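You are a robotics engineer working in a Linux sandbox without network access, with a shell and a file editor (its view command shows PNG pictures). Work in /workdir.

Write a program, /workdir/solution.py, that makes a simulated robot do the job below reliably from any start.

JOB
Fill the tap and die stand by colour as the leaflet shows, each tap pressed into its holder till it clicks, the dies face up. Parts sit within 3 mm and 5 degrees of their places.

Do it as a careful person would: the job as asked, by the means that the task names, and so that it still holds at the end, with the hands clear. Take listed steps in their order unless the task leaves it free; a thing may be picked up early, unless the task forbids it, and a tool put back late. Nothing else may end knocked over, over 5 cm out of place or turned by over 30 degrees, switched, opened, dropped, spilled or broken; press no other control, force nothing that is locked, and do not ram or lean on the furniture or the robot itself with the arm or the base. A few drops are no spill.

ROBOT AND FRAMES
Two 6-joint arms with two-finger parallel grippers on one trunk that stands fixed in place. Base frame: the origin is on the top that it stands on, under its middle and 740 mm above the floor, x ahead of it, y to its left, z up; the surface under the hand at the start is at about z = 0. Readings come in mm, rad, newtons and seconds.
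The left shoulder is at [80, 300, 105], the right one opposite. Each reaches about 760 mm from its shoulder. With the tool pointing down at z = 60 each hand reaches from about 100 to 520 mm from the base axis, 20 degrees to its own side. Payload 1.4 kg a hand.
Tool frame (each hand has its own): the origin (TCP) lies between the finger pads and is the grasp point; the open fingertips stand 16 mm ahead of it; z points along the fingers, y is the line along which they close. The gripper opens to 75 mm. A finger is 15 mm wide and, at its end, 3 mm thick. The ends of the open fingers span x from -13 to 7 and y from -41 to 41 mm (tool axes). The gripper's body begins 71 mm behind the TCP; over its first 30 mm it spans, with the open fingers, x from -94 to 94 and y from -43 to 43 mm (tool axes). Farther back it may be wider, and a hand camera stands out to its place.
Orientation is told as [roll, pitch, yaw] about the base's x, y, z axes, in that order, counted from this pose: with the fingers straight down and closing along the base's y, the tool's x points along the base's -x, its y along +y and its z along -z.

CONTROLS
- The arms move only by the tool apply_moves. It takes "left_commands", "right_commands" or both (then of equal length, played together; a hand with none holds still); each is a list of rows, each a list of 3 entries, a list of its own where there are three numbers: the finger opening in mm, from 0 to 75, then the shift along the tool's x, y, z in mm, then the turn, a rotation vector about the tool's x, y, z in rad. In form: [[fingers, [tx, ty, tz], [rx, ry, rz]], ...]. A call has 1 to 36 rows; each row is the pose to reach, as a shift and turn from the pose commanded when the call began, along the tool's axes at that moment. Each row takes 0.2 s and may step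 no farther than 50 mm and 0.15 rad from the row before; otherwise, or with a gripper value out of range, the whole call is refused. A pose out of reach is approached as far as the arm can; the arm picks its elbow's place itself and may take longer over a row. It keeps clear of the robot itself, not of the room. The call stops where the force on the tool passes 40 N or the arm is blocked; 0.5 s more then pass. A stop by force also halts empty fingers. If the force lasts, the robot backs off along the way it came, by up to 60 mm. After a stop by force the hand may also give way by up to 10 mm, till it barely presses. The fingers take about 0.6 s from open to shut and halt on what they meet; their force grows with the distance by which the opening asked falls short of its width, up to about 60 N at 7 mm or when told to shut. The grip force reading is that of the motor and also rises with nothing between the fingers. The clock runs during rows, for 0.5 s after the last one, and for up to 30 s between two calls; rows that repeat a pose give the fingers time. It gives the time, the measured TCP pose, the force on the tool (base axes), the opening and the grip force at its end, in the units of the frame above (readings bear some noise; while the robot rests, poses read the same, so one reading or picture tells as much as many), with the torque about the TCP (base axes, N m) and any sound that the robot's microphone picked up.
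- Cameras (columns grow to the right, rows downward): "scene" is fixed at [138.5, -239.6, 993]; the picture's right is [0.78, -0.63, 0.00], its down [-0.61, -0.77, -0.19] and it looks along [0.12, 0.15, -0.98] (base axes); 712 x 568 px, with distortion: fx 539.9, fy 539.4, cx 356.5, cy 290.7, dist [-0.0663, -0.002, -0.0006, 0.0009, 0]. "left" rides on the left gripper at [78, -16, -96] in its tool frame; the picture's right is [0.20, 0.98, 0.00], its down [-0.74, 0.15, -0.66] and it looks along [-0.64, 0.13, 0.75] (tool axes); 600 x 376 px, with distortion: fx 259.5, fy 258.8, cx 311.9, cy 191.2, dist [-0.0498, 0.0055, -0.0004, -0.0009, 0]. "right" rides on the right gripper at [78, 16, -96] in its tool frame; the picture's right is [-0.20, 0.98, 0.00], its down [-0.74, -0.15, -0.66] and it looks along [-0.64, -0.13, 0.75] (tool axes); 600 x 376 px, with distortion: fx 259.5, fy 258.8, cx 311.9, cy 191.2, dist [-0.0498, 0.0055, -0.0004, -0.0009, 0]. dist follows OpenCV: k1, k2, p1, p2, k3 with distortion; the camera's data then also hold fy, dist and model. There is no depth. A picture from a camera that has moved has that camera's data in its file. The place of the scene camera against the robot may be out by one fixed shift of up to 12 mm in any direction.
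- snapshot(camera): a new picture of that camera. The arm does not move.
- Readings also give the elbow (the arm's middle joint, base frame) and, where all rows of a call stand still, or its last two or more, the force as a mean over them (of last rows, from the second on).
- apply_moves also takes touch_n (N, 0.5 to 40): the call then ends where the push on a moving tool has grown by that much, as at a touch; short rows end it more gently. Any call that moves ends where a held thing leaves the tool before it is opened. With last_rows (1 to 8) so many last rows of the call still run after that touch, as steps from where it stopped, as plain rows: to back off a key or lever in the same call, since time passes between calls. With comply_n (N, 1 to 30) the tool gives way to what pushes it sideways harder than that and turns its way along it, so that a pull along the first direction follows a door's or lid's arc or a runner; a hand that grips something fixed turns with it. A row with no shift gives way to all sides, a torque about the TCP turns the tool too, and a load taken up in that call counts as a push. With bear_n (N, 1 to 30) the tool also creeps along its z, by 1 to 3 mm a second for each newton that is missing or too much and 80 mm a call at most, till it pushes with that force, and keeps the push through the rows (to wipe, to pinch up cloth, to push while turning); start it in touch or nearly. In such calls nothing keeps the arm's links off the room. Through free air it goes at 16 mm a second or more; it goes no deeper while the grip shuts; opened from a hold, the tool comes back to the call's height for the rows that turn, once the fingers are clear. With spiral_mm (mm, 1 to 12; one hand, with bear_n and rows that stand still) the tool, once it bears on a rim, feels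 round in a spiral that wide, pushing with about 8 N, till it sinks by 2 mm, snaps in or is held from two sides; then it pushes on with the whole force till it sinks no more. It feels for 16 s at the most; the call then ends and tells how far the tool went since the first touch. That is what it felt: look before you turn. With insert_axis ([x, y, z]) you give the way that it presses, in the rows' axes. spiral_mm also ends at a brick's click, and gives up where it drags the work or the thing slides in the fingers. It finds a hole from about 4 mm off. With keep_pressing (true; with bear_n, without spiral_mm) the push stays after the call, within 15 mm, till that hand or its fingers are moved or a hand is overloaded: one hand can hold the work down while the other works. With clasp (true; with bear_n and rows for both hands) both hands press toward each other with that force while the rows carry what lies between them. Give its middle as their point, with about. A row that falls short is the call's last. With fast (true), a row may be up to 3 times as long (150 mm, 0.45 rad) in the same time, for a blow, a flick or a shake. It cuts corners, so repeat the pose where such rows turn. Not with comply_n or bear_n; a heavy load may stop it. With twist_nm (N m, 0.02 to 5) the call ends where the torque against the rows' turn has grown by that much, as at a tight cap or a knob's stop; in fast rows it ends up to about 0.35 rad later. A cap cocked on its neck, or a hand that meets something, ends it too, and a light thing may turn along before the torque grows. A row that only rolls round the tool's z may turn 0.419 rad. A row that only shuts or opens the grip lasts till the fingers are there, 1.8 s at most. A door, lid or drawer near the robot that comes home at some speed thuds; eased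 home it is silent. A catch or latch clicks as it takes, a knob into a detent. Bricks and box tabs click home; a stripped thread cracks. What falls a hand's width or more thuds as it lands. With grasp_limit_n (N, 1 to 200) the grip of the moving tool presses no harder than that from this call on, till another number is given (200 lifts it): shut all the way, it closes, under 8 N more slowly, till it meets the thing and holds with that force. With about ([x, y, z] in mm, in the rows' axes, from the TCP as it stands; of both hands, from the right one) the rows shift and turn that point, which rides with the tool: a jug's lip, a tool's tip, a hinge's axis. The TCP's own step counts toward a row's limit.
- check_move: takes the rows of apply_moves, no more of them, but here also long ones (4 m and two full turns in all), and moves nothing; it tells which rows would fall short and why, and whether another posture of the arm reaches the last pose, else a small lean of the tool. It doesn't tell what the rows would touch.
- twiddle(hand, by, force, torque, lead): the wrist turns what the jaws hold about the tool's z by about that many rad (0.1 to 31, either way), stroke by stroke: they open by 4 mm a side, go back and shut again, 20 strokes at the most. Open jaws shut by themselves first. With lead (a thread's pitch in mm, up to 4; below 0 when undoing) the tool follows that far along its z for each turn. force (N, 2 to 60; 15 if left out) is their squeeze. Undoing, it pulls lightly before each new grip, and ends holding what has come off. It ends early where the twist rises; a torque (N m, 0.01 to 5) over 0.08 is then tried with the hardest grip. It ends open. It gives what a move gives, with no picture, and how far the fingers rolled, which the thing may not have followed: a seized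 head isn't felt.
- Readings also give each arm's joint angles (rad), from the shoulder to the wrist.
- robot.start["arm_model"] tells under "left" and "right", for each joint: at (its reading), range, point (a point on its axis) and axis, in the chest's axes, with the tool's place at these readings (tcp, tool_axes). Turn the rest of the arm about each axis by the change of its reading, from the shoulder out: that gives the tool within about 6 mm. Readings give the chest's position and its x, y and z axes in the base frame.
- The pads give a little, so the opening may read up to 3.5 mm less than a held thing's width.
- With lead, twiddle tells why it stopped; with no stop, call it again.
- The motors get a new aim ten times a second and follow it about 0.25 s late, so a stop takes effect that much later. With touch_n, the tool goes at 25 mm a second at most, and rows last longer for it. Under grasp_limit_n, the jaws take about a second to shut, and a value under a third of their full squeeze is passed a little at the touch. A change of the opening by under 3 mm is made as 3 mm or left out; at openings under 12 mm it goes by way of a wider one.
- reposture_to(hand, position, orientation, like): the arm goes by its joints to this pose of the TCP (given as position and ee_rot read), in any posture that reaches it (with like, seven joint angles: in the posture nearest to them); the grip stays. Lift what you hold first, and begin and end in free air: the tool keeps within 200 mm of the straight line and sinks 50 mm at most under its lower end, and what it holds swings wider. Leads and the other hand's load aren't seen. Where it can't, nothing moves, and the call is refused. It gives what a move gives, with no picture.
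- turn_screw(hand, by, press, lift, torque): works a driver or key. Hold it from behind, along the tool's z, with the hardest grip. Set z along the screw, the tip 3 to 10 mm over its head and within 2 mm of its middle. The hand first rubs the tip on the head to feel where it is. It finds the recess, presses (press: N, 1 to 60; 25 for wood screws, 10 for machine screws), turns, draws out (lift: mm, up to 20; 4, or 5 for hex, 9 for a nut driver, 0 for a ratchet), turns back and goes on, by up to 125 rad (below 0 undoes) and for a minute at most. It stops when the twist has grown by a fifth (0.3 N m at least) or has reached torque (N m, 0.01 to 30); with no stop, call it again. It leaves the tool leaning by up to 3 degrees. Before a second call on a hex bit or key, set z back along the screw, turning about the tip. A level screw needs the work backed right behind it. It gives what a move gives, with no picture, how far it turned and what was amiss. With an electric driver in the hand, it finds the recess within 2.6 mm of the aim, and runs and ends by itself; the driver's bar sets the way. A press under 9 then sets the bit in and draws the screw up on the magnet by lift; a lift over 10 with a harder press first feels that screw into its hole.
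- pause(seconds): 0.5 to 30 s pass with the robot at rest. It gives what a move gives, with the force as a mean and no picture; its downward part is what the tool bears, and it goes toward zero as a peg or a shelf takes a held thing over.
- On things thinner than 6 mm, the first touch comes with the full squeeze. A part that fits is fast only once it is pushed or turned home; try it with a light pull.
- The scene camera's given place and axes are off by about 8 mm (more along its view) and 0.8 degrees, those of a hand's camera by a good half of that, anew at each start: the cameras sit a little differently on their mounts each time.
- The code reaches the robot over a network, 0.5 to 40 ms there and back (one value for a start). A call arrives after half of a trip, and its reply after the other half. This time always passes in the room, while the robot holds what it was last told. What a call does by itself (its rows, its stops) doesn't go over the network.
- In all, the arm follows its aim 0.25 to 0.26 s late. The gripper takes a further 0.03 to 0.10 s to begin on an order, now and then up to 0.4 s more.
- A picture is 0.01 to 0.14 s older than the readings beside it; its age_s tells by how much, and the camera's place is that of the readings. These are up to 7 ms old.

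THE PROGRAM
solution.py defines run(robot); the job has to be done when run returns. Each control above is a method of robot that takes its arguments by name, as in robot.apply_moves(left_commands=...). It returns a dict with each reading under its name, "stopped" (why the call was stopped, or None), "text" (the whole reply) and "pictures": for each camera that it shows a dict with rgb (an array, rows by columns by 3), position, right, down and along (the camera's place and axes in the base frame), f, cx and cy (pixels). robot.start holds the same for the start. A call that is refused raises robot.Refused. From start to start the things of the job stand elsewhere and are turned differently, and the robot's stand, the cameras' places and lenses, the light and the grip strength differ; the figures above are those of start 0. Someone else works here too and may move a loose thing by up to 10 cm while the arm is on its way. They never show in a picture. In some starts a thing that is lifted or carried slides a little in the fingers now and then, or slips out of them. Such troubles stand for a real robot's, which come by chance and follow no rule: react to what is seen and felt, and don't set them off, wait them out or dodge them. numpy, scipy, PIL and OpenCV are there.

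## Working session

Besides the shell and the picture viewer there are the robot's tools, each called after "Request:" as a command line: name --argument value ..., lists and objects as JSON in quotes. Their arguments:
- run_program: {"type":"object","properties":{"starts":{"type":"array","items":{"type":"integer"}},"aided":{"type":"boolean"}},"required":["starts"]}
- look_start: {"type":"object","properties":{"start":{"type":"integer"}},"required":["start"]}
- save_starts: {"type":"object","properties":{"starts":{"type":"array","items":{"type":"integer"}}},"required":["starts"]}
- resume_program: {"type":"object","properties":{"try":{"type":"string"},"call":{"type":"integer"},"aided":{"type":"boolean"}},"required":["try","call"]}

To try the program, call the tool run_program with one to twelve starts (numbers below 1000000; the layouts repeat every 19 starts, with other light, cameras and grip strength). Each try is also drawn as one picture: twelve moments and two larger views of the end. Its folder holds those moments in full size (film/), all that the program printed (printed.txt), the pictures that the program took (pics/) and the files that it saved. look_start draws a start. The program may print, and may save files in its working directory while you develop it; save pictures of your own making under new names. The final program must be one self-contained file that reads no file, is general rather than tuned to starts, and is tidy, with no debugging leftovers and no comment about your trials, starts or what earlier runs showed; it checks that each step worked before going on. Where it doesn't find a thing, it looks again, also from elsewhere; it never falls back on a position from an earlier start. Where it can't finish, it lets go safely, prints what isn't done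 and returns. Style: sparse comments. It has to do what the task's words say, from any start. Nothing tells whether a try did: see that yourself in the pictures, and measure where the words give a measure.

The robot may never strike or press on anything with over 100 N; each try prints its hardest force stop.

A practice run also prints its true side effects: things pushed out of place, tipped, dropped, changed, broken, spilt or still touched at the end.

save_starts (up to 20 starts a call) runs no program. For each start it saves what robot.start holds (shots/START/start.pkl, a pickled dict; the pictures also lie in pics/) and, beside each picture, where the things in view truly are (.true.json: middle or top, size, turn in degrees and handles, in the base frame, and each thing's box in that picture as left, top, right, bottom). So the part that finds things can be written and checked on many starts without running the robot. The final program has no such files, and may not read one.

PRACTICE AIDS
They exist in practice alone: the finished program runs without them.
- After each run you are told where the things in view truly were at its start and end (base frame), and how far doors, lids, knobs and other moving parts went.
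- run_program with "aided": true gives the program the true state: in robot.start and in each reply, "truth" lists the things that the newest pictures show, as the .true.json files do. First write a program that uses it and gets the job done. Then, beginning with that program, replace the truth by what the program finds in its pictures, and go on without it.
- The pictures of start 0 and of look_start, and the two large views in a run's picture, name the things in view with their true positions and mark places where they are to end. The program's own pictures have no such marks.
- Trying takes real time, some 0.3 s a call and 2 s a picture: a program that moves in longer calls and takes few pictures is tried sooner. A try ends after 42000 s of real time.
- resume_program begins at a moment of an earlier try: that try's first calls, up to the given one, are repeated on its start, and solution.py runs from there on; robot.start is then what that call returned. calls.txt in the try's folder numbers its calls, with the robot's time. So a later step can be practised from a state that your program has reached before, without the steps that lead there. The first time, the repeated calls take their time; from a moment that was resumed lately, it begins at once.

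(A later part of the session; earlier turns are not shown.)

```bash
cd /workdir && cat src/g_job.py
```

```text
# ---------------------------------------------------------------- the job

class Job:
    # Aims at a seat, ahead of and beside the camera's view, to be tried in turn.
    OFFSETS = ((0, 0), (0, 0), (-1.5, 0), (1.5, 0), (0, 1.5), (0, -1.5), (-3, 0), (3, 0))

    def __init__(self, robot):
        self.bench = Bench(robot)
        self.planner = Planner(self.bench)
        self.arm = self.held = self.witness = None
        self.done, self.clicked, self.aims = set(), set(), dict.fromkeys(self.bench.shapes, 0)

    def other(self, arm):
        return self.bench.arms[arm is self.bench.arms[0]]

    def travel(self, arm, T):
        goal = arm.chain.ik(T)
        corners = None if goal is None else self.planner.route(arm, goal, arm.gap, self.held if arm is self.arm else None)
        if corners is None:
            raise Snag("no clear way")
        arm.run(corners)

    def park(self, arm):
        if norm(arm.parking[:3, 3] - arm.T[:3, 3]) > 30:
            with contextlib.suppress(Snag):
                self.travel(arm, arm.parking)

    def visit(self, arm, poses):
        """Takes an empty hand to the first of some poses that it can get to."""
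        for T in itertools.islice(poses, 3):
            corners = self.planner.route(arm, arm.chain.ik(T), 75)
            if corners is not None:
                arm.opening = 75
                arm.run(corners)
                return True
        return False

    # ------------------------------------------------------------ seeing

    def spot(self, arm, shape, reach):
        """Where a hand's camera sees a part that should be at its known place."""
        bench = self.bench
        view, T = bench.look(arm), bench.things[shape].T
        fit = bench.match(view, shape, T, reach, bench.leeway(shape, T))
        say("  spot", round(fit.support, 2), round(fit.count), fit.T[:3, 3] - T[:3, 3])  #D
        show(view, [(shape, fit.T)], "spot")  #D
        if not bench.sure(fit):
            return None
        if norm(fit.T[:2, 3] - T[:2, 3]) > 5:
            bench.things[shape] = Thing(shape, shifted(fit.T, UP * (T[2, 3] - fit.T[2, 3])))
        return fit.T

    def glance(self, point, turns=(0, 20, -20, 45, -45), distances=(270, 330), far_arm=False):
        """A picture of a point from above, as a list that is empty where no hand gets to see it."""
        for arm in sorted(self.bench.arms, key=lambda arm: norm(point[:2] - arm.chain.base))[far_arm:]:
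            self.park(self.other(arm))
            if self.visit(arm, self.planner.vantages(arm, point, (65, 55, 75, 45), distances, turns)):
                return [self.bench.look(arm)]
        return []

    def search(self, shape):
        """Looks for a part round the place where it was last, then over the whole bench; any sign of it gets a closer look."""
        bench, views, checked = self.bench, [], []
        near = bench.last_seen.get(shape, bench.stand.T[:3, 3]) * (1, 1, 0)
        grid = np.mgrid[90:600:160, -600:450:170, 0:1].reshape(3, -1).T.astype(float)
        points = sorted(grid[bench.ground.near_bare(grid)], key=lambda p: norm(p - near))
        for i, (point, far_arm) in enumerate([(near, False), (near, True)] + [(p, far) for far in (False, True) for p in points]):
            new = self.glance(point, far_arm=far_arm) + ([bench.picture()] if i % 4 == 1 else [])
            views = (views + new)[-3:]
            merit, T = bench.locate(views, shape) if new else (0, None)
            if merit > 0.12 and sum(norm(T[:2, 3] - p) < 15 for p in checked) < 2:
                mark = at(T, UP * shape.mark)
                close = [view for turns in ((40, 25, 55, 10), (-40, -25, -55, -10), (0, 12, -12)) for view in self.glance(mark, turns, (200, 250, 310))]
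                checked.append(T[:2, 3])
                merit, T = bench.locate(close, shape, mark) if close else (0, None)
                if merit > 0.2:
                    self.note(shape, bench.rested(shape, bench.refine(close, shape, T)), close + views)
                    return True
        return False

    def note(self, shape, T, views):
        """Takes in where a lost part is: it may be in its place after all, or have moved along with the rack."""
        bench = self.bench
        say("  found", at(T, UP * shape.height / 2), round(angle(T[:3, 2], UP)))  #D
        truth(shape)  #D
        for view in views[:3]: show(view, [(shape, T)], "found")  #D
        bench.things[shape] = thing = Thing(shape, T)
        if upright(T) and norm((T - bench.home(shape))[:3, 3]) < 2.5 and (shape in self.clicked or not isinstance(shape, Tap)):
            self.verify(views[0].source, shape)
        elif upright(T) and isinstance(shape, Tap) and not bench.on_stand(T[:3, 3]):
            bench.find_rack(views, [tap for tap in bench.shapes[8:] if tap in bench.things and not bench.on_stand(bench.things[tap].T[:3, 3])])
        bench.things.setdefault(shape, thing)

    def in_hand(self, view):
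        """The held part's pose; it can only shift and turn in the plane of the pads."""
        arm, (shape, held) = self.arm, self.held
        G = arm.T @ pose(None, PAD)

        def fit(T, shift, turn):
            S = np.kron(np.eye(2), T[:3, :3].T) @ rigid_sensitivity(G, T[:3, 3])
            # A holder's black stub is left out, as it merges with the hole behind it.
            sleeve = [(Plinth, T @ flat(0, 0, -8))] * isinstance(shape, Holder)
            return Fit(view, shape, T, S @ np.diag(np.square([0.01, turn, 0.01, shift, 0.5, shift])) @ S.T, sleeve, (4, 3, 2))

        best = stayed = fit(arm.T @ held, 0.8, 0.012)
        if stayed.support < 0.87:
            turned = (G @ pose(rot([0, turn, 0])) @ inv(G) @ arm.T @ held for turn in (0, 0.12, -0.12, 0.25, -0.25, 0.4, -0.4))
            shifts = disc(12, 1.0)[:, [0, 2, 1]] @ G[:3, :3].T
            slid = max((fit(best_shift(view, shape, T, shifts), 3, 0.08) for T in turned), key=lambda f: f.count * f.support)
            gain = 1.0 if slid.support > max(0.8, stayed.support + 0.08) else 1.15 if slid.support > 0.68 else 1.7
            if slid.count > gain * stayed.count + 3 and self.bench.sure(slid):
                best = slid
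        D = inv(arm.T) @ best.T  #D
        say("  in hand" if best is stayed else "  SLID", round(best.support, 2), round(best.count), D[:3, 3] - held[:3, 3], rotvec(D[:3, :3] @ held[:3, :3].T) * 1e3)  #D
        if best is not stayed:
            self.held = shape, inv(arm.T) @ best.T
        return inv(arm.T) @ best.T if self.bench.sure(best) else held

    def sight_seat(self):
        """From one picture: the middle of the seat's rim, and the held part's pose."""
        bench, arm, shape = self.bench, self.arm, self.held[0]
        view = bench.look(arm, self.held)
        held = self.in_hand(view)
        carried = [(shape, arm.T @ held)]
        fit = bench.match(view, bench.stand.shape, bench.stand.T, 0, [0.005] * 3 + [2, 2, 1.5], bench.others(None) + carried)
        stand = fit.T if fit.support > 0.6 and fit.count > 15 else bench.stand.T
        rim = at(stand, shape.place + UP * shape.depth)
        items = [(bench.stand.shape, stand)]  #D
        say("  stand", round(fit.support, 2), round(fit.count), rim - at(bench.stand.T, shape.place + UP * shape.depth))  #D
        if isinstance(shape, Tap):
            holder = bench.shapes[4 + shape.colour]
            seat = stand @ flat(*holder.place)
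            fit = bench.match(view, holder, seat, 0, (0.01, 0.01, 0.01, 0.8, 0.8, 0.4), bench.others(holder) + carried)
            say("  holder", round(fit.support, 2), round(fit.count), at(fit.T, UP * holder.height) - rim)  #D
            seat = fit.T if bench.sure(fit) else seat
            items.append((holder, seat))  #D
            rim = at(seat, UP * holder.height)
            if self.witness:
                held = self.second_sight(holder, seat, held, view.eye)
        show(view, [(shape, arm.T @ held)] + items, "seat")  #D
        compare(shape, arm.T @ held, rim)  #D
        return rim, held

    def second_sight(self, holder, seat, held, eye):
        """The other hand's camera tells what the carrying hand's cannot: how far away the tap is from it."""
        bench, shape, T = self.bench, self.held[0], self.arm.T @ held
        view = bench.picture(self.witness)
        fit = bench.match(view, holder, seat, 6, (0.003, 0.003, 0.003, 3, 3, 2), bench.others(holder) + [(shape, T)])
        say("  witness holder", round(fit.support, 2), round(fit.count), fit.T[:3, 3] - seat[:3, 3])  #D
        if not bench.sure(fit):
            return held
        view.T = shifted(view.T, seat[:3, 3] - fit.T[:3, 3])
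        ring = UP * shape.ring
        ray, across = unit(at(T, ring) - eye), self.arm.T[:3, 1]
        axes = T[:3, :3].T @ np.c_[ray, across]
        S = np.c_[np.r_[0, 0, 0, 3 * axes[:, 0]], 0.02 * np.r_[axes[:, 1], cross(ring, axes[:, 1])]]
        start = best_shift(view, shape, T, np.linspace(-7, 7, 15)[:, None] * ray, bench.others(shape))
        fit = Fit(view, shape, start, S @ S.T + np.diag(np.square([0.002] * 3 + [0.1, 0.1, 0.6])), bench.others(shape), (3, 2, 2))
        say("  witness tap", round(fit.support, 2), round(fit.count), fit.T[:3, 3] - T[:3, 3])  #D
        show(view, [(shape, fit.T), (holder, seat)], "witness")  #D
        if fit.support < 0.5 or fit.count < 10:
            return held
        shift = ray * ((at(fit.T, ring) - at(T, ring)) @ ray)
        return inv(self.arm.T) @ shifted(fit.T, at(T, ring) + shift - at(fit.T, ring))

    def seated(self, view, shape):
        """Whether a picture shows a part in its place; None where it cannot tell."""
        bench = self.bench
        fit = bench.match(view, bench.stand.shape, bench.stand.T, 0, [0.005] * 3 + [2, 2, 1.5])
        home = (fit.T if fit.support > 0.6 and fit.count > 15 else bench.stand.T) @ flat(*shape.place)
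        lean = 0.05 if isinstance(shape, Die) else 0.015
        fit = bench.match(view, shape, home, 3, (lean, lean, 0.005, 1.5, 1.5, 1.5))
        aside, tilt = norm(cross(fit.T[:3, 3] - home[:3, 3], unit(view.eye - home[:3, 3]))), angle(fit.T[:3, 2], home[:3, 2])
        say("  seated?", shape.name, round(fit.support, 2), round(fit.count), round(fit.shown, 2), round(aside, 1), round(tilt, 1))  #D
        show(view, [(shape, fit.T)], "seated")  #D
        if fit.shown < 0.3:
            return None
        return bool(fit.support > 0.45 and aside < (3 if isinstance(shape, Tap) else 2.2) and tilt < 3.2)

    def verify(self, arm, shape):
        """Whether a part sits in its place; a doubtful picture is outvoted by two others."""
        votes = [self.seated(self.bench.look(arm), shape)]
        for turns in ((0, 20, -20), (45, -45, 30, -30, 0)):
            if votes == [True] or votes.count(False) == 2:
                break
            middle = at(self.bench.home(shape), UP * shape.height / 2)
            if self.visit(arm, self.planner.vantages(arm, middle, (45, 55, 38), (180, 220, 270), turns)):
                votes.append(self.seated(self.bench.look(arm), shape))
        if votes.count(True) > votes.count(False):
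            self.done.add(shape)
            self.bench.things[shape] = Thing(shape, self.bench.home(shape))
        else:
            self.done.discard(shape)
            self.bench.forget(shape)

    def inspect(self):
        """Looks the filled stand over, and goes close to any part that does not show in its place."""
        bench, unseen = self.bench, set(self.done)
        arm = min(bench.arms, key=lambda arm: norm(bench.stand.T[:2, 3] - arm.chain.base))
        self.park(self.other(arm))
        for y in (70, -70):
            if self.visit(arm, self.planner.vantages(arm, at(bench.stand.T, (20, y, 40)), (42, 50, 58), (230, 270, 310))):
                view = bench.look(arm)
                unseen = {shape for shape in unseen if not self.seated(view, shape)}
        for shape in sorted(unseen, key=bench.shapes.index):
            self.verify(arm, shape)

    # ------------------------------------------------------------ handling

    def pick(self, shape, move):
        bench, arm = self.bench, move.arm
        self.park(self.other(arm))
        arm.opening = opening(shape)
        try:
            self.travel(arm, backed(move.grasp, Planner.APPROACH))
        except Snag:
            self.planner.failed.append(move.grasp)
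            raise
        T = self.spot(arm, shape, 20)
        if T is None:
            bench.forget(shape)
            self.planner.failed.append(move.grasp)
        if T is None or norm((move.grasp @ move.held - T)[:2, 3]) > 8:
            raise Snag("the part is not where it was")
        try:
            T = self.close_on(shape, move, T)
        except Snag:
            self.planner.failed.append(move.grasp)
            self.withdraw(arm, shape)
            raise
        held = inv(arm.T) @ T
        point = at(inv(held), PAD) * UP
        R = turn_onto(held[:3, 2], held[:3, 2] * (1, 0, 1)) @ held[:3, :3]
        self.arm, self.held = arm, (shape, pose(R, at(held, point) * (1, 0, 1) - R @ point))
        bench.forget(shape)
        view = bench.look(arm, self.held)
        self.held = shape, self.in_hand(view)
        show(view, [(shape, arm.T @ self.held[1])], "gripped")  #D
        arm.load, arm.clicked = (shape.weight, at(self.held[1], UP * shape.height / 2)), False
        arm.doubt = np.maximum(arm.doubt, 0.4)
        arm.slide(shifted(arm.T, UP * self.planner.lift(shape, T)), 8)

    def close_on(self, shape, move, T):
        """Brings the fingers round a part by sight and shuts them; gives the part's pose as last seen."""
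        arm, planned = move.arm, move.grasp @ move.held

        def grasp():
            R = turn_onto(planned[:3, 2], T[:3, 2]) if lying(T) else np.eye(3)
            R = rot(UP * rotvec(R)[2]) @ move.grasp[:3, :3]
            return pose(R, shape.hold(T, np.arctan2(-R[2, 0], -R[2, 2])) - R @ PAD)

        for turn, back in enumerate((14, 0, 0, 0)):
            if turn < 2:
                arm.slide(backed(grasp(), back))
            if not back:
                arm.settle(PAD, at(grasp(), PAD), 1.6, 1.3)
            seen = self.spot(arm, shape, 6)
            T = T if seen is None else seen
            miss = at(grasp(), PAD) - at(arm.T, PAD)
            say("  at grasp", miss)  #D
            if not back and norm(miss[:2]) < 2.6 + 0.4 * turn and abs(miss[2]) < 1.6 + 0.4 * turn:
                break
        else:
            raise Snag("the fingers do not get round the part")
        if lying(T) and at(grasp(), PAD)[2] < 10:
            arm.dip(PAD, at(grasp(), PAD)[2] - 3)
        arm.grip(0)
        say("  gap", arm.gap, arm.reply[arm.side + "_gripper_force"])  #D
        if not 2 * (shape.slim if lying(T) else shape.radius) - 4.5 < arm.gap < 2 * shape.radius + 2:
            raise Snag("the grasp missed")
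        return T

    def withdraw(self, arm, shape):
        arm.follow([arm.q], free=False)
        arm.grip(opening(shape))
        arm.doubt = np.maximum(arm.doubt, 0.4)
        arm.slide(backed(arm.T, Planner.APPROACH))

    def put(self, target):
        """Carries the held part to a target and lets go; tells whether it should now be in its place."""
        bench, arm, shape, home = self.bench, self.arm, self.held[0], False

        def placing():
            cost, G = self.planner.placing(arm, *self.held, target)
            if not np.isfinite(cost):
                raise Snag("no way to set the part down")
            return G

        self.travel(arm, shifted(placing(), UP * self.planner.lift(shape, target)))
        if bench.on_stand(target[:3, 3]):
            try:
                home = self.insert()
            except Snag:
                home = isinstance(shape, Tap) and arm.clicked
                if not home:
                    raise
        else:
            held = self.held[1]
            self.in_hand(bench.look(arm, self.held))
            if self.held[1] is not held:
                self.travel(arm, shifted(placing(), UP * Planner.HOVER))
            foot = self.held[1][:3, 3]
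            arm.slide(shifted(arm.T, target[:3, 3] + 6 * UP - at(arm.T, foot)))
            for z in (2, 6):
                arm.dip(foot, target[2, 3] - z)
            target = shifted(target, (at(arm.T, foot) - target[:3, 3]) * (1, 1, 0))
        self.held = arm.load = None
        self.clicked = self.clicked | {shape} if arm.clicked else self.clicked - {shape}
        bench.things[shape] = Thing(shape, target)
        self.withdraw(arm, shape)
        return home

    def levelled(self, held, p):
        """The tool's pose, turned as little as need be, that holds the part upright with its foot at p."""
        R = turn_onto(self.arm.T[:3, :3] @ held[:3, 2], UP) @ self.arm.T[:3, :3]
        return pose(R, p - R @ held[:3, 3])

    def align(self, offset):
        """Brings the part's foot just over its seat, by sight."""
        arm = self.arm
        for turn in range(6):
            rim, held = self.sight_seat()
            foot = held[:3, 3]
            along = arm.descent(foot)
            goal = rim + offset + 4.5 * along
            miss, tilt = goal - at(arm.T, foot), angle((arm.T @ held)[:3, 2], UP)
            aside = norm(miss - along * miss[2])
            say("  miss", miss - along * miss[2], miss[2], "tilt", round(tilt, 1))  #D
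            if tilt > 6:
                raise Snag("the part has turned in the fingers")
            if aside < 0.6 + 0.2 * turn and abs(miss[2]) < 3.5 and tilt < 2.5:
                return rim, held
            if norm(miss) > 6 or tilt > 2:
                arm.slide(self.levelled(held, goal + UP))
            arm.settle(foot, goal, 0.5, 2.5, along)
        raise Snag("the part cannot be brought over its seat")

    def call_witness(self):
        """Brings the other hand's camera to see the held tap from the side."""
        other, own = self.other(self.arm), unit((self.arm.T @ self.arm.mount)[:2, 2])
        poses = self.planner.vantages(other, self.bench.home(self.held[0])[:3, 3] + UP * 45, (38, 48, 30), (250, 300, 370, 450))
        if self.visit(other, (T for T in poses if abs(unit((T @ other.mount)[:2, 2]) @ own) < 0.8)):
            self.witness = other

    def dismiss_witness(self):
        self.witness = None
        self.park(self.other(self.arm))

    def insert(self):
        """Sets the held part into its seat; tells whether it is home, which a tap held aslant is not yet."""
        arm, shape = self.arm, self.held[0]
        ahead = unit((arm.T @ arm.mount)[:3, 2] * (1, 1, 0))
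        for attempt in range(len(self.OFFSETS)):
            if isinstance(shape, Tap) and not self.witness:
                self.call_witness()
            forward, sideways = self.OFFSETS[self.aims[shape] % len(self.OFFSETS)]
            self.aims[shape] += 1
            rim, held = self.align((forward * ahead + sideways * cross(UP, ahead)) * (0.6 if isinstance(shape, Die) else 1))
            foot = held[:3, 3]
            if isinstance(shape, Die):
                if self.nest(rim, held, attempt >= 2):
                    return True
            elif self.enter(rim, foot) and self.sink(rim, held):
                if isinstance(shape, Holder) or held[2, 2] > -0.8:
                    return isinstance(shape, Holder) or arm.clicked
                if self.click(foot):
                    return True
            arm.follow([arm.q], free=False)
            arm.slide(shifted(arm.T, UP * (rim[2] + 7 - at(arm.T, foot)[2])))
        raise Snag("the part does not go in")

    def nest(self, rim, held, anyway):
        """Lowers a die till it is felt to be in its pocket; where the fingertips would hide that, only till it touches."""
        arm, foot = self.arm, held[:3, 3]
        room = at(arm.T, PAD)[2] - toe(np.arctan2(-held[0, 2], -held[2, 2])) - at(arm.T, foot)[2]
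        for z in (-5, -9, -12):
            arm.dip(foot, rim[2] + z)
            off = at(arm.T, foot) - rim
            say("  lower", z, off, room)  #D
            if off[2] < 1 and (anyway or room < 3.2) or z < -5 and off[2] < -2.2:
                return True
            if norm(off[:2]) > 3.5:
                break
        return False

    def enter(self, rim, foot):
        """Lowers a holder or tap, and tells whether it went past the rim."""
        arm = self.arm
        for z in (-5, -9, -12):
            arm.dip(foot, rim[2] + z)
            say("  lower", z, at(arm.T, foot) - rim)  #D
            if z < -5 and at(arm.T, foot)[2] < rim[2] - 4.5:
                return True
        arm.press(foot, 0, 7)
        say("  nudge", at(arm.T, foot) - rim)  #D
        return at(arm.T, foot)[2] < rim[2] - 5.5

    def sink(self, rim, held):
        """Leads a holder or tap down its hole, and tells whether it got deep enough."""
        arm, foot = self.arm, held[:3, 3]
        self.dismiss_witness()
        for depth in (12, 19, 24, 24):
            arm.slide(self.levelled(held, rim - UP * depth), 4, free=False)
            say("  sink", depth, at(arm.T, foot) - rim, arm.reply[arm.side + "_force"], arm.clicked)  #D
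            if depth > 20 and at(arm.T, foot)[2] < rim[2] - 16:
                return True
        return arm.clicked

    def click(self, point):
        """Presses ever harder until the tap is heard to click."""
        arm, force = self.arm, 0
        while force < 36 and not arm.clicked:
            arm.press(point, force, max(force + 4.4, 10))
            force = max(force + 4.4, 10)
            say("  press", force, at(arm.T, point), arm.reply[arm.side + "_force"], arm.clicked)  #D
        if force:
            arm.press(point, force, 0)
        self.in_hand(self.bench.picture(arm))  #D
        return arm.clicked

    # ------------------------------------------------------------ the order of work

    def recover(self):
        """Notes a part that has slipped out, or lifts a held one out of contact."""
        arm = self.arm
        if self.held and arm.gap < 3:
            self.bench.last_seen[self.held[0]] = at(arm.T, self.held[1][:3, 3])
            self.held = self.witness = arm.load = None
        elif self.held:
            self.dismiss_witness()
            with contextlib.suppress(Snag):
                arm.slide(shifted(arm.T, UP * np.clip(70 - at(arm.T, self.held[1][:3, 3])[2], 0, 25)), 8)

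    def fill(self, shape, dearest):
        """Brings one part to its place in as many moves as it takes, unless the next move costs too much."""
        bench, target, snags = self.bench, None, 0
        for attempt in range(12):
            try:
                if not self.held:
                    if shape not in bench.things and not self.search(shape) or shape in self.done or attempt > 8:
                        return
                    bench.explain()
                    move = self.planner.choose(shape)
                    if move.cost >= dearest:
                        return
                    say(shape.name, move.arm.side, describe(move.grasp), round(move.cost, 1), move.target[:3, 3])  #D
                    target, snags = move.target, 0
                    self.pick(shape, move)
                elif snags > 2:
                    target = self.planner.spare(self.arm, *self.held)
                home = target is not None and self.put(target)
                truth(shape)  #D
                if home:
                    self.verify(self.arm, shape)
            except Snag as snag:
                say("SNAG", snag)  #D
                truth(shape)  #D
                snags += 1
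                self.recover()

    def work(self):
        bench = self.bench
        if not any(bench.survey() for _ in range(2)):
            return
        dies, holders, taps = bench.shapes[:4], bench.shapes[4:8], bench.shapes[8:]
        for _ in range(2):
            # Awkward parts wait till their neighbours of the same step are out of the way.
            for shapes, dearest in itertools.product((dies, holders, taps), (12, np.inf)):
                for shape in shapes:
                    if shape not in self.done and (shape not in taps or holders[shape.colour] in self.done):
                        save_state(self)  #D
                        self.fill(shape, dearest)
                    if self.held:
                        return
            self.inspect()
            if len(self.done) == len(bench.shapes):
                return

    def finish(self):
        """Lowers and lets go of anything still held, and takes both hands clear."""
        arm = self.arm
        if self.held:
            with contextlib.suppress(Snag):
                T = arm.T @ self.held[1]
                arm.slide(shifted(arm.T, UP * min(Stand.height * self.bench.on_stand(T[:3, 3]) - self.held[0].lowest(T), 0)), 6, free=False)
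            shape, self.held, arm.load = self.held[0], None, None
            with contextlib.suppress(Snag):
                self.withdraw(arm, shape)
        for arm in self.bench.arms * 2 if self.bench.stand else ():
            self.park(arm)
        left = [shape.name for shape in self.bench.shapes if shape not in self.done]
        print("Not done: " + ", ".join(left) if left else "All dies, holders and taps are in place.")


def run(robot):
    job = Job(robot)
    try:
        with contextlib.suppress(Snag):
            job.work()
    finally:
        job.finish()
```

```bash
cd /workdir && cat src/b_vision.py
```

```text
# ---------------------------------------------------------------- pictures

YELLOW, RED, GREEN, BLUE, TABLE, WOOD, STEEL, LIGHT = range(8)


def ramp(x, a, b):
    return np.clip((x - a) / (b - a), 0, 1)


def colour_maps(rgb):
    """Per pixel, how much it looks like each material, after white balance."""
    log, value = np.log(rgb + 8), rgb.max(2)
    rg, gb = log[..., 0] - log[..., 1], log[..., 1] - log[..., 2]
    neutral = (np.abs(rg) < 0.16) & (np.abs(gb - 0.05) < 0.17) & (gb - rg < 0.3) & (value > 80) & (value < 245)
    cast = (np.median(rg[neutral]), np.median(gb[neutral])) if neutral.sum() > 1000 else (0, 0.06)
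    rg, gb, lit = rg - float(cast[0]), gb - float(cast[1]), ramp(value, 14, 28)
    yellow = ramp(gb - 1.4 * np.abs(rg), 0.1, 0.8)
    red = ramp(rg - 0.45 * np.maximum(gb, 0), 0.05, 0.55)
    green = ramp(np.minimum(-rg, 1.5 * gb), 0.4, 0.9)
    blue = ramp(-rg - gb - 2 * np.maximum(gb, 0), 0.15, 0.9)
    table = ramp(np.minimum(-rg, 2 * gb), 0.06, 0.16) * (1 - green)
    wood = ramp(np.minimum(rg, gb), 0.1, 0.27) * ramp(np.maximum(red, yellow), 0.8, 0.3)
    steel = ramp(np.hypot(rg, gb), 0.24, 0.08) * ramp(value, 45, 70)
    return np.array([m * lit for m in (yellow, red, green, blue, table, wood, steel)] + [log.mean(2) * 1.5], np.float32)


def sample(image, uv, smooth=cv2.INTER_LINEAR):
    shape = uv.shape[:-1]
    uv = np.clip(uv, -3e4, 3e4).astype(np.float32).reshape(-1, shape[-1], 2)
    out = cv2.remap(image, uv, None, smooth, borderMode=cv2.BORDER_REPLICATE)
    return out.reshape(shape + image.shape[2:])


class View:
    """One picture with the pose of its camera."""

    def __init__(self, picture):
        self.rgb = cv2.GaussianBlur(np.asarray(picture["rgb"], np.float32), (0, 0), 0.7)
        self.maps = colour_maps(self.rgb)
        self.size = np.array(self.rgb.shape[1::-1])
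        self.focal = np.array([picture["f"], picture.get("fy", picture["f"])], float)
        self.centre = np.array([picture["cx"], picture["cy"]], float)
        self.dist = np.array(picture.get("dist", np.zeros(5)), float)
        axes = np.array([picture["right"], picture["down"], picture["along"]], float).T
        self.T = pose(Rotation.from_matrix(axes).as_matrix(), picture["position"])
        self.open = np.ones(self.rgb.shape[:2], np.uint8)
        self.source, self.state, self.plan = None, None, (None,)

    @property
    def eye(self):
        return self.T[:3, 3]

    def project(self, P, T=None):
        T = self.T if T is None else T
        X = (np.asarray(P, float) - T[:3, 3]) @ T[:3, :3]
        z = np.maximum(X[..., 2], 1e-3)
        x, y = X[..., 0] / z, X[..., 1] / z
        r2 = np.minimum(x * x + y * y, 4)
        k1, k2, p1, p2, k3 = self.dist
        g = 1 + r2 * (k1 + r2 * (k2 + r2 * k3))
        return np.stack([x * g + 2 * p1 * x * y + p2 * (r2 + 2 * x * x),
                         y * g + 2 * p2 * x * y + p1 * (r2 + 2 * y * y)], -1) * self.focal + self.centre

    def rays(self, uv):
        K = np.array([[self.focal[0], 0, self.centre[0]], [0, self.focal[1], self.centre[1]], [0, 0, 1]])
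        xy = cv2.undistortPoints(np.asarray(uv, float).reshape(-1, 1, 2), K, self.dist).reshape(-1, 2)
        return unit(np.c_[xy, np.ones(len(xy))]) @ self.T[:3, :3].T

    def on_plane(self, uv, z):
        d = self.rays(uv)
        return self.eye + d * ((z - self.eye[2]) / np.minimum(d[:, 2], -1e-3))[:, None]

    def sees(self, uv, border=3):
        ok = ((uv >= border) & (uv < self.size - 1 - border)).all(-1)
        ij = np.where(ok[..., None], uv, 0).round().astype(int)
        return ok & (self.open[ij[..., 1], ij[..., 0]] > 0)

    def without(self, hulls):
        """The same picture with some convex bodies masked."""
        view = copy.copy(self)
        view.open, view.plan = self.open.copy(), (None,)
        for P in hulls:
            if ((P - self.eye) @ self.T[:3, 2]).min() > 30:
                cv2.fillConvexPoly(view.open, cv2.convexHull(self.project(P).round().astype(np.int32)), 0)
        return view

    def kind_at(self, kind, uv):
        uv = np.clip(uv, 0, self.size - 1.001)
        uv[..., 1] += kind * self.size[1]
        return sample(self.maps.reshape(-1, self.size[0]), uv)

    def scale(self, p):
        """Pixels per millimetre at a point."""
        return self.focal[0] / max((p - self.eye) @ self.T[:3, 2], 20.0)


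# ---------------------------------------------------------------- shapes

def edges(P, along, out, kind, side=1):
    """Rows of edge samples: point, tangent, outward way, material, and the side it lies on (0: any step in colour)."""
    rows = np.empty((len(P), 11))
    rows[:, :3], rows[:, 3:6], rows[:, 6:9], rows[:, 9], rows[:, 10] = P, along, out, kind, side
    return rows


def line(a, b, out, kind, n, side=1):
    a, b = np.array(a, float), np.array(b, float)
    f = 0.1 + 0.8 * np.arange(n)[:, None] / max(n - 1, 1)
    return edges(a + (b - a) * f, unit(b - a), out, kind, side)


@functools.cache
def spokes(n):
    a = (np.arange(n) + 0.5) * 2 * np.pi / n
    out = np.c_[np.cos(a), np.sin(a), np.zeros(n)]
    return out, cross(UP, out)


def circle(centre, r, kind, n, side=1):
    out, along = spokes(n)
    return edges(centre + r * out, along, out, kind, side)


def rectangle(centre, hx, hy, kind, nx, ny):
    c = np.array(centre, float)
    return np.vstack([line(c + (s * hx, -hy, 0), c + (s * hx, hy, 0), (s, 0, 0), kind, ny) for s in (1, -1)]
                     + [line(c + (-hx, s * hy, 0), c + (hx, s * hy, 0), (0, s, 0), kind, nx) for s in (1, -1)])


def limbs(eye, r, z0, z1, kind, n):
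    spread = np.arccos(min(r / max(np.hypot(eye[0], eye[1]), 1e-6), 1.0))
    if spread < 0.5:
        return np.zeros((0, 11))
    rows = []
    for a in np.arctan2(eye[1], eye[0]) + np.array([spread, -spread]):
        out = np.array([np.cos(a), np.sin(a), 0])
        rows.append(line(r * out + UP * z0, r * out + UP * z1, out, kind, n))
    return np.vstack(rows)


def facing(rows, eye):
    return ((eye - rows[:, :3]) * rows[:, 6:9]).sum(1) > 0


def blocked(P, eye, r, z0, z1):
    """Whether an upright cylinder lies between the points and the eye."""
    d = eye - P
    a, b = np.maximum((d[:, :2] ** 2).sum(1), 1e-9), (P[:, :2] * d[:, :2]).sum(1)
    disc = b * b - a * ((P[:, :2] ** 2).sum(1) - r * r)
    root = np.sqrt(np.maximum(disc, 0))
    dz = np.where(np.abs(d[:, 2]) < 1e-6, 1e-6, d[:, 2])
    t0, t1 = (z0 - P[:, 2]) / dz, (z1 - P[:, 2]) / dz
    first = np.maximum(np.maximum((-b - root) / a, np.minimum(t0, t1)), 0)
    return (disc > 0) & (first < np.minimum(np.minimum((-b + root) / a, np.maximum(t0, t1)), 1))


def drum(eye, r, z0, z1, kind, n, m, side=1):
    """The silhouette of a cylinder."""
    rows = [limbs(eye, r, z0, z1, kind, m)]
    for z, way in ((z1, 1), (z0, -1)):
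        rim = circle(UP * z, r, kind, n)
        rows.append(rim[facing(rim, eye) != ((eye[2] - z) * way > 0)])
        rows[-1][:, 8] = way
    rows = np.vstack(rows)
    rows[:, 10] = side
    return rows


def stripe(eye, r, z0, z1, kind, n):
    """Both edges of a painted band, where it faces the eye."""
    rows = []
    for z, way in ((z1, 1), (z0, -1)):
        rim = circle(UP * z, r, kind, n)
        rim = rim[(unit(eye - rim[:, :3]) * rim[:, 6:9]).sum(1) > 0.35]
        rim[:, 6:9] = UP * way
        rows.append(rim)
    return np.vstack(rows)


PAD = np.array([0.0, 0.0, 12.0])


def toe(tilt):
    """How far the fingertips reach below the pad's point."""
    return 4 * np.cos(tilt) + max(6 * np.sin(tilt), -11 * np.sin(tilt))


class Part:
    """A round part, with its origin in the middle of its foot."""

    def __init__(self, colour):
        self.colour, self.name = colour, COLOURS[colour] + " " + type(self).__name__.lower()

    def hold(self, T, tilt):
        """Where the pads' point goes to take the part at T."""
        waist, bite = self.bite(T, tilt)
        p = at(T, UP * waist)
        return np.r_[p[:2], max(p[2] - bite, 1.0) + toe(tilt)]

    def laid(self, x, y, z, yaw, sag=0):
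        """The pose on its side, with the marked spot over (x, y) and the foot dipping by the angle sag."""
        T = pose(rot(UP * yaw) @ rot([0, np.pi / 2 - sag, 0]))
        return shifted(T, (x, y, z - self.lowest(T)) - T[:3, 2] * (1, 1, 0) * self.mark)

    def lowest(self, T):
        return T[2, 3] + min(T[2, 2] * end - r * norm(T[:2, 2]) for r, *ends in self.solids for end in ends)

    def likeness(self, view, T):
        return 1.0

    def visible(self, rows, eye):
        rows = np.vstack(rows)
        for r, z0, z1 in self.solids:
            rows = rows[~blocked(rows[:, :3], eye, r - 0.5, z0 + 0.5, z1 - 0.5)]
        return rows


class Die(Part):
    rest, depth, sags, turn_step = 0.0, 4.0, (0.0,), np.inf

    def __init__(self, colour):
        super().__init__(colour)
        self.radius, self.height = ((15, 11), (19, 14), (22.5, 18), (27.5, 22))[colour]
        self.solids, self.mark, self.slim = [(self.radius, 0, self.height)], self.height / 2, self.radius
        self.weight = 6.3e-5 * np.pi * self.radius ** 2 * self.height
        self.spot = STEEL, self.height, np.array([0.65, 0.9, 1.15, 1.5]) * self.radius
        self.place = np.array([-17.5, Stand.COLUMNS[colour], Stand.height - self.depth])

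    def bite(self, T, tilt):
        return self.mark, 8 if lying(T) else self.mark - max(5, 0.37 * self.height) + 2 * abs(tilt)

    def outline(self, eye):
        r, middle = self.radius, self.height / 2
        way = np.sign(eye[2] - middle)
        far = circle(UP * (middle + way * (middle - 0.5)), r - 0.4, STEEL, 48)
        near = circle(UP * (middle + way * (middle - 1.0)), r, LIGHT, 48)
        band = stripe(eye, r + 0.1, middle - 2, middle + 2, self.colour, 32)
        if abs(eye[2] - middle) - middle > 0.22 * norm(eye):
            return np.vstack([far[~facing(far, eye)], near[facing(near, eye)], band])
        under = circle(UP * (middle - way * (middle - 0.7)), r - 0.3, LIGHT, 24, 0)
        return np.vstack([band, limbs(eye, r, middle - 2, middle + 2, self.colour, 4), under[facing(under, eye)]])


class Holder(Part):
    radius, slim, height, mark, weight = 19.0, 19.0, 46.0, 30.0, 1.5
    rest, depth, sags, turn_step = 0.0, 20.0, (0.0, 0.3, -np.pi / 2), 0.3
    solids = [(12.2, 0, 20), (18.9, 21, 38.5), (13, 38.5, 45.4)]

    def __init__(self, colour):
        super().__init__(colour)
        self.spot = colour, 28.0, (0, 17, 32, 45)
        self.place = np.array([42.5, Stand.COLUMNS[colour], Stand.height - self.depth])

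    def bite(self, T, tilt):
        return self.mark, 6

    def outline(self, eye):
        nose, lip = drum(eye, 13, 41, 45.3, STEEL, 32, 0), circle(UP * 45.2, 13, LIGHT, 32)
        stub = drum(eye, 12.2, 0.5, 19, LIGHT, 24, 5, -1)
        rows = [drum(eye, 18.95, 21.3, 38.4, self.colour, 40, 6), nose[nose[:, 2] > 44], stub[stub[:, 2] < 18.5]]
        rows = self.visible(rows + [lip[facing(lip, eye) & (eye[2] > 46 + 0.4 * norm(eye))]], eye)
        # Between the fingers its top is shaded, so any step in colour has to do.
        rows[(rows[:, 2] > 38) & (norm(eye - UP * self.mark) < 150), 10] = 0
        return rows


class Tap(Part):
    rest, depth, mark, sags, turn_step = 5.0, 24.0, 50.5, (0.02,), 0.17

    def __init__(self, colour):
        super().__init__(colour)
        self.radius, self.slim, self.height = ((5, 4.9, 88), (7, 5.5, 98), (8.5, 7, 112), (10.5, 7.9, 118))[colour]
        self.solids = [(self.slim, 0, self.height - 32), (self.radius, self.height - 32, self.height)]
        self.weight = 7.5e-5 * np.pi * self.slim ** 2 * self.height
        self.spot = colour, 55.0, (0, 4, 14, 24), 6
        self.place = np.array([42.5, Stand.COLUMNS[colour], Stand.height - Holder.depth + Holder.height - self.depth])
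        self.ring = (47.2, 46.8, 48.2, 48.8)[colour]

    def bite(self, T, tilt):
        return 66 if lying(T) else self.height - 16, 9

    def outline(self, eye):
        r, z0, z1 = self.slim + 0.1, self.ring, self.ring + 5.6
        sides = limbs(eye, self.slim, 16, z0, LIGHT, 8)
        sides[:, 10] = 0
        return np.vstack([stripe(eye, r, z0, z1, self.colour, 24), limbs(eye, r, z0 + 0.5, z1 - 0.5, self.colour, 4), sides])

    def likeness(self, view, T):
        """Whether there is metal on both sides of the ring: smooth below it and fluted above."""
        across = unit(cross(T[:3, 2], view.eye - T[:3, 3])) * self.slim * np.linspace(-0.7, 0.7, 7)[:, None]
        along = np.array([[18], [self.height - 27]]) + np.arange(0, 23, 2)
        uv = view.project(at(T, UP * along[..., None])[:, :, None] + across)
        light = view.kind_at(LIGHT, uv)
        rough = np.abs(np.diff(light, 2, 2)).mean((1, 2)) + np.abs(np.diff(light, 1, 1)).mean((1, 2))
        other = np.max([view.kind_at(kind, uv[:, :, 2:5]) for kind in (TABLE, WOOD, self.colour)], 0).mean((1, 2)).max()
        self.dbg = rough, other  #D
        return ramp(other, 0.8, 0.3) * (0.6 + 0.4 * ramp(rough[1] / (rough[0] + 0.01), 0.6, 1.5) * view.sees(uv).mean())


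class Plinth:
    """The stand or the rack, as far as it hides the foot of a part in it."""
    solids, height = [(40, 0, 25)], 27


class Stand:
    COLUMNS = (102.0, 37.0, -30.0, -102.0)
    name, solids, height, half = "stand", (), 26.0, np.array([69.2, 140.1])

    def label(self, colour):
        return np.array([-57.15, self.COLUMNS[colour], self.height])

    def outline(self, eye):
        rim = rectangle(UP * self.height, *self.half, WOOD, 16, 32)
        rows = [rim[~facing(rim, eye)]]
        for colour, y in enumerate(self.COLUMNS):
            rows += [circle((42.45, y, self.height), 12.85, LIGHT, 20, -1), rectangle(self.label(colour), 8.2, 22.2, colour, 3, 8)]
        return np.vstack(rows)


# ---------------------------------------------------------------- edge fitting

def pixel_normals(view, T, rows):
    p = view.project(at(T, rows[:, :3]))
    t = unit(view.project(at(T, rows[:, :3] + 0.3 * rows[:, 3:6])) - p)
    n = np.c_[t[:, 1], -t[:, 0]]
    way = ((view.project(at(T, rows[:, :3] + 0.3 * rows[:, 6:9])) - p) * n).sum(1)
    return p, n * np.where(way < 0, -1, 1)[:, None]


def exposed(view, shape, T, others=()):
    rows = shape.outline(at(inv(T), view.eye))
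    P = at(T, rows[:, :3])
    keep = view.sees(view.project(P))
    for other, where in others:
        if isinstance(shape, Part) and norm(cross(where[:3, 3] - T[:3, 3], unit(view.eye - T[:3, 3]))) > other.height + shape.height + 30:
            continue
        back = inv(where)
        for r, z0, z1 in other.solids:
            keep &= ~blocked(at(back, P), at(back, view.eye), r + 2, z0 - 1, z1 + 2)
    return rows[keep], keep.mean() if len(keep) else 0.0


def contrast(view, rows, p, n, step):
    """How well the pixels p separate each sample's material from its surroundings, 0 to 1."""
    kind, side = rows[:, 9].astype(int), rows[:, 10]
    rise = side * (view.kind_at(kind, p - step * n) - view.kind_at(kind, p + step * n))
    if not side.all():
        rise = np.where(side, rise, 1.5 * norm(np.log((sample(view.rgb, p - step * n) + 8) / (sample(view.rgb, p + step * n) + 8))))
    return np.clip(rise, 0, 1)


def trace(view, T, rows, reach):
    p, n = pixel_normals(view, T, rows)
    s = np.arange(-reach - 1, reach + 1.01, 0.5)
    G = p + n * s[:, None, None]
    colour = sample(view.rgb, G, cv2.INTER_CUBIC)
    slope, s = np.linalg.norm(colour[2:] - colour[:-2], axis=-1), s[1:-1]
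    fitting = contrast(view, rows, G[1:-1], n, 1.5)
    peak = (slope[1:-1] >= slope[:-2]) & (slope[1:-1] >= slope[2:])
    merit = (np.sqrt(slope) * fitting * np.exp(-0.5 * (s[:, None] / reach) ** 2))[1:-1] * peak
    j, i = merit.argmax(0) + 1, np.arange(len(p))
    a, b, c = slope[j - 1, i], slope[j, i], slope[j + 1, i]
    offset = s[j] + 0.25 * np.clip((a - c) / np.minimum(a - 2 * b + c, -1e-6), -1, 1)
    weight = ramp(fitting[j, i], 0.08, 0.3) * ramp(b, 2, 6) * (merit.max(0) > 0)
    return p + n * offset[:, None], n, weight


def scan(view, shape, T, shifts, others=()):
    """How well a picture shows a shape's edges, for each shift of its pose."""
    rows = exposed(view, shape, T, others)[0]
    if len(rows) < 8:
        return np.zeros(len(shifts))
    p = view.project(at(T, rows[:, :3]) + shifts[:, None])
    return (np.sqrt(contrast(view, rows, p, pixel_normals(view, T, rows)[1], 2.0)) * view.sees(p)).mean(1)


def best_shift(view, shape, T, shifts, others=()):
    return shifted(T, shifts[np.argmax(scan(view, shape, T, shifts, others) - 0.03 * norm(shifts) / norm(shifts).max())])


def disc(radius, step):
    g = np.arange(-int(radius / step), int(radius / step) + 1) * step
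    P = np.stack(np.meshgrid(g, g, [0.0]), -1).reshape(-1, 3)
    return P[np.linalg.norm(P, axis=1) <= radius]


class Fit:
    """Pose of a shape from its edges in a picture; spread is the prior's sigma in the shape's own axes."""

    def __init__(self, view, shape, T, spread, others=(), reaches=(5, 3, 2)):
        spread = np.asarray(spread, float)
        prior = np.linalg.inv(np.diag(spread ** 2) if spread.ndim == 1 else spread)
        start, x = T, np.zeros(6)
        self.T, self.info, self.support, self.count, self.shown = T, np.zeros((6, 6)), 0.0, 0, 0.0
        self.view, self.camera, self.shape = view, view.T, shape
        for reach in reaches:
            rows, self.shown = exposed(view, shape, self.T, others)
            if len(rows) < 8:
                self.support = self.count = 0.0
                return
            q, n, w = trace(view, self.T, rows, reach)
            P, sigma = rows[:, :3], 0.4 * np.sqrt(max(len(rows) / 25, 1))
            for _ in range(4):
                p = view.project(at(self.T, P + 1e-4 * np.eye(4, 3, -1)[:, None]))
                e, slope = ((p[0] - q) * n).sum(1), ((p[1:] - p[0]) * n).sum(2).T * 1e4
                A = np.hstack([cross(P, slope), slope])
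                k = w / (1 + (e / (0.25 * reach)) ** 2) / sigma ** 2
                self.info = A.T @ (A * k[:, None])
                x = x - np.linalg.solve(self.info + prior, A.T @ (k * e) + prior @ x)
                self.T = nudged(start, x)
            good = (np.abs(((view.project(at(self.T, P)) - q) * n).sum(1)) < 1.0) * w
            self.support, self.count = good.mean(), good.sum()


class Fingers:
    """Outline of the two fingers in the tool frame."""
    INNER = np.array([[6, 0, 16], [-4.7, 0, 16.2], [-14.2, 0, 6], [-21.9, 0, -4], [-31.7, 0, -18], [-41.8, 0, -32]])
    OUTER = np.array([[6, 2.6, 16], [6.7, 7, -11.5], [7.2, 19.2, -42]])

    def __init__(self, gap):
        self.gap = gap

    def outline(self, eye):
        rows = []
        for s in (1, -1):
            inner, outer = (V * (1, s, 1) + (0, s * self.gap / 2, 0) for V in (self.INNER, self.OUTER))
            rows += [line(a, b, (-1, -s, 1), LIGHT, n, -1) for a, b, n in zip(inner, inner[1:], (4, 5, 5, 6, 6))]
            rows += [line(a, b, (0, s, 0), LIGHT, n, -1) for a, b, n in zip(outer, outer[1:], (12, 18))]
            rows.append(line(inner[0], outer[0], UP, LIGHT, 2, -1))
        return np.vstack(rows)

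    def hulls(self):
        tip = [(x, y, 16) for x in (6, -5) for y in (0, 2.6)]
        waist = [(x, y, -11.5) for x in (7, -28) for y in (0, 7)]
        root = [(x, y, z) for x, z in ((7, -42), (5, -54), (-15, -80), (-60, -55)) for y in (0, 26)]
        parts = [np.array(V) * (1, s, 1) + (0, s * self.gap / 2, 0) for V in (tip + waist, waist + root) for s in (1, -1)]
        wide = max(self.gap / 2 + 28, 52)
        return parts + [np.array([(x, y, z) for x in (-8, -90) for y in (-wide, wide) for z in (-60, -110)])]

    def balls(self):
        out = []
        for z, back, thick in ((14.5, -5, 3), (7, -13, 4), (-3, -21, 6), (-14, -29, 9), (-28, -39, 14), (-44, -52, 20), (-60, -70, 26)):
            r = thick / 2
            for x in np.linspace(back + r, 7 - r, int((7 - back) / (r + 8)) + 1):
                out += [(x, s * (self.gap / 2 + r), z, r) for s in (1, -1)]
        return out


# ---------------------------------------------------------------- searching a picture

FIELD = np.mgrid[-70:740:3, -720:460:3, 0:1].astype(float)[..., 0].transpose(1, 2, 0)


def annulus(inner, outer):
    g = np.arange(-int(outer / 3), int(outer / 3) + 1) * 3
    d = np.hypot(*np.meshgrid(g, g))
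    K = ((d >= inner) & (d <= outer)).astype(np.float32)
    return K / K.sum()


def patches(view, kind, z, radii, lonely=1):
    """Over the bench at height z, how well the picture shows a patch of one material, of about the given size."""
    key = z, view.T.tobytes()
    if view.plan[0] != key:
        P = FIELD + UP * z
        uv, ahead = view.project(P), (P - view.eye) @ view.T[:3, 2]
        view.plan = key, uv, view.sees(uv) & (ahead > 0.55 * np.linalg.norm(P - view.eye, axis=-1)) & (view.focal[0] > 0.4 * ahead)
    plan = sample(view.maps[kind], view.plan[1]) * view.plan[2]
    return cv2.filter2D(plan, -1, annulus(*radii[:2])) - lonely * cv2.filter2D(plan, -1, annulus(*radii[2:]))


def peaks(score, places, count, allowed):
    i, j = np.nonzero((score >= cv2.dilate(score, np.ones((9, 9)))) & allowed)
    out = []
    for p in places[i, j][np.argsort(-score[i, j])]:
        if len(out) < count and all(norm(p - o) > 20 for o in out):
            out.append(p)
    return out


def spots(view, kind, z, radii, lonely=1, count=3, allowed=True):
    score = patches(view, kind, z, radii, lonely)
    return peaks(score, FIELD, count, (score > 0.1 + 0.1 / lonely) & allowed)


@functools.cache
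def attitudes(step):
    """Turns that lead a part's axis every way, about a step apart."""
    return [rot(UP * yaw) @ rot([0, lean, 0]) for lean in np.linspace(0, np.pi, 2 * int(np.pi / 2 / step) + 1)
            for yaw in np.linspace(0, 2 * np.pi, int(2 * np.pi * np.sin(lean) / step) + 1, endpoint=False)]


def find_stand(view, stand):
    """The stand's best fit in a picture, starting from pairs of its labels."""
    labels = [spots(view, c, stand.height, (0, 8, 32, 45), count=5) for c in range(4)]
    guesses = []
    for a, b in itertools.combinations(range(4), 2):
        for p, q in itertools.product(labels[a], labels[b]):
            if 0.75 < np.linalg.norm(p - q) / (stand.COLUMNS[a] - stand.COLUMNS[b]) < 1.3:
                T = flat(0, 0, 0, np.arctan2(q[0] - p[0], p[1] - q[1]))
                T = shifted(T, (p + q - at(T, stand.label(a) + stand.label(b))) * (0.5, 0.5, 0))
                uv = view.project(at(T, [(x, y, stand.height) for x in (-30, 0, 20) for y in range(-120, 121, 30)]))
                near = sum(any(np.linalg.norm((at(T, stand.label(c)) - p)[:2]) < 22 for p in labels[c]) for c in range(4))
                guesses.append((near + 4 * (view.kind_at(WOOD, uv) * view.sees(uv)).mean(), T))
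    fits = []
    for merit, T in sorted(guesses, key=lambda g: -g[0])[:3]:
        T = Fit(view, stand, T, [0.05] * 3 + [15] * 3, reaches=(10, 8, 5)).T
        fits.append(Fit(view, stand, T, [0.05] * 3 + [15] * 3))
    return max(fits, key=lambda f: f.count, default=None)
```

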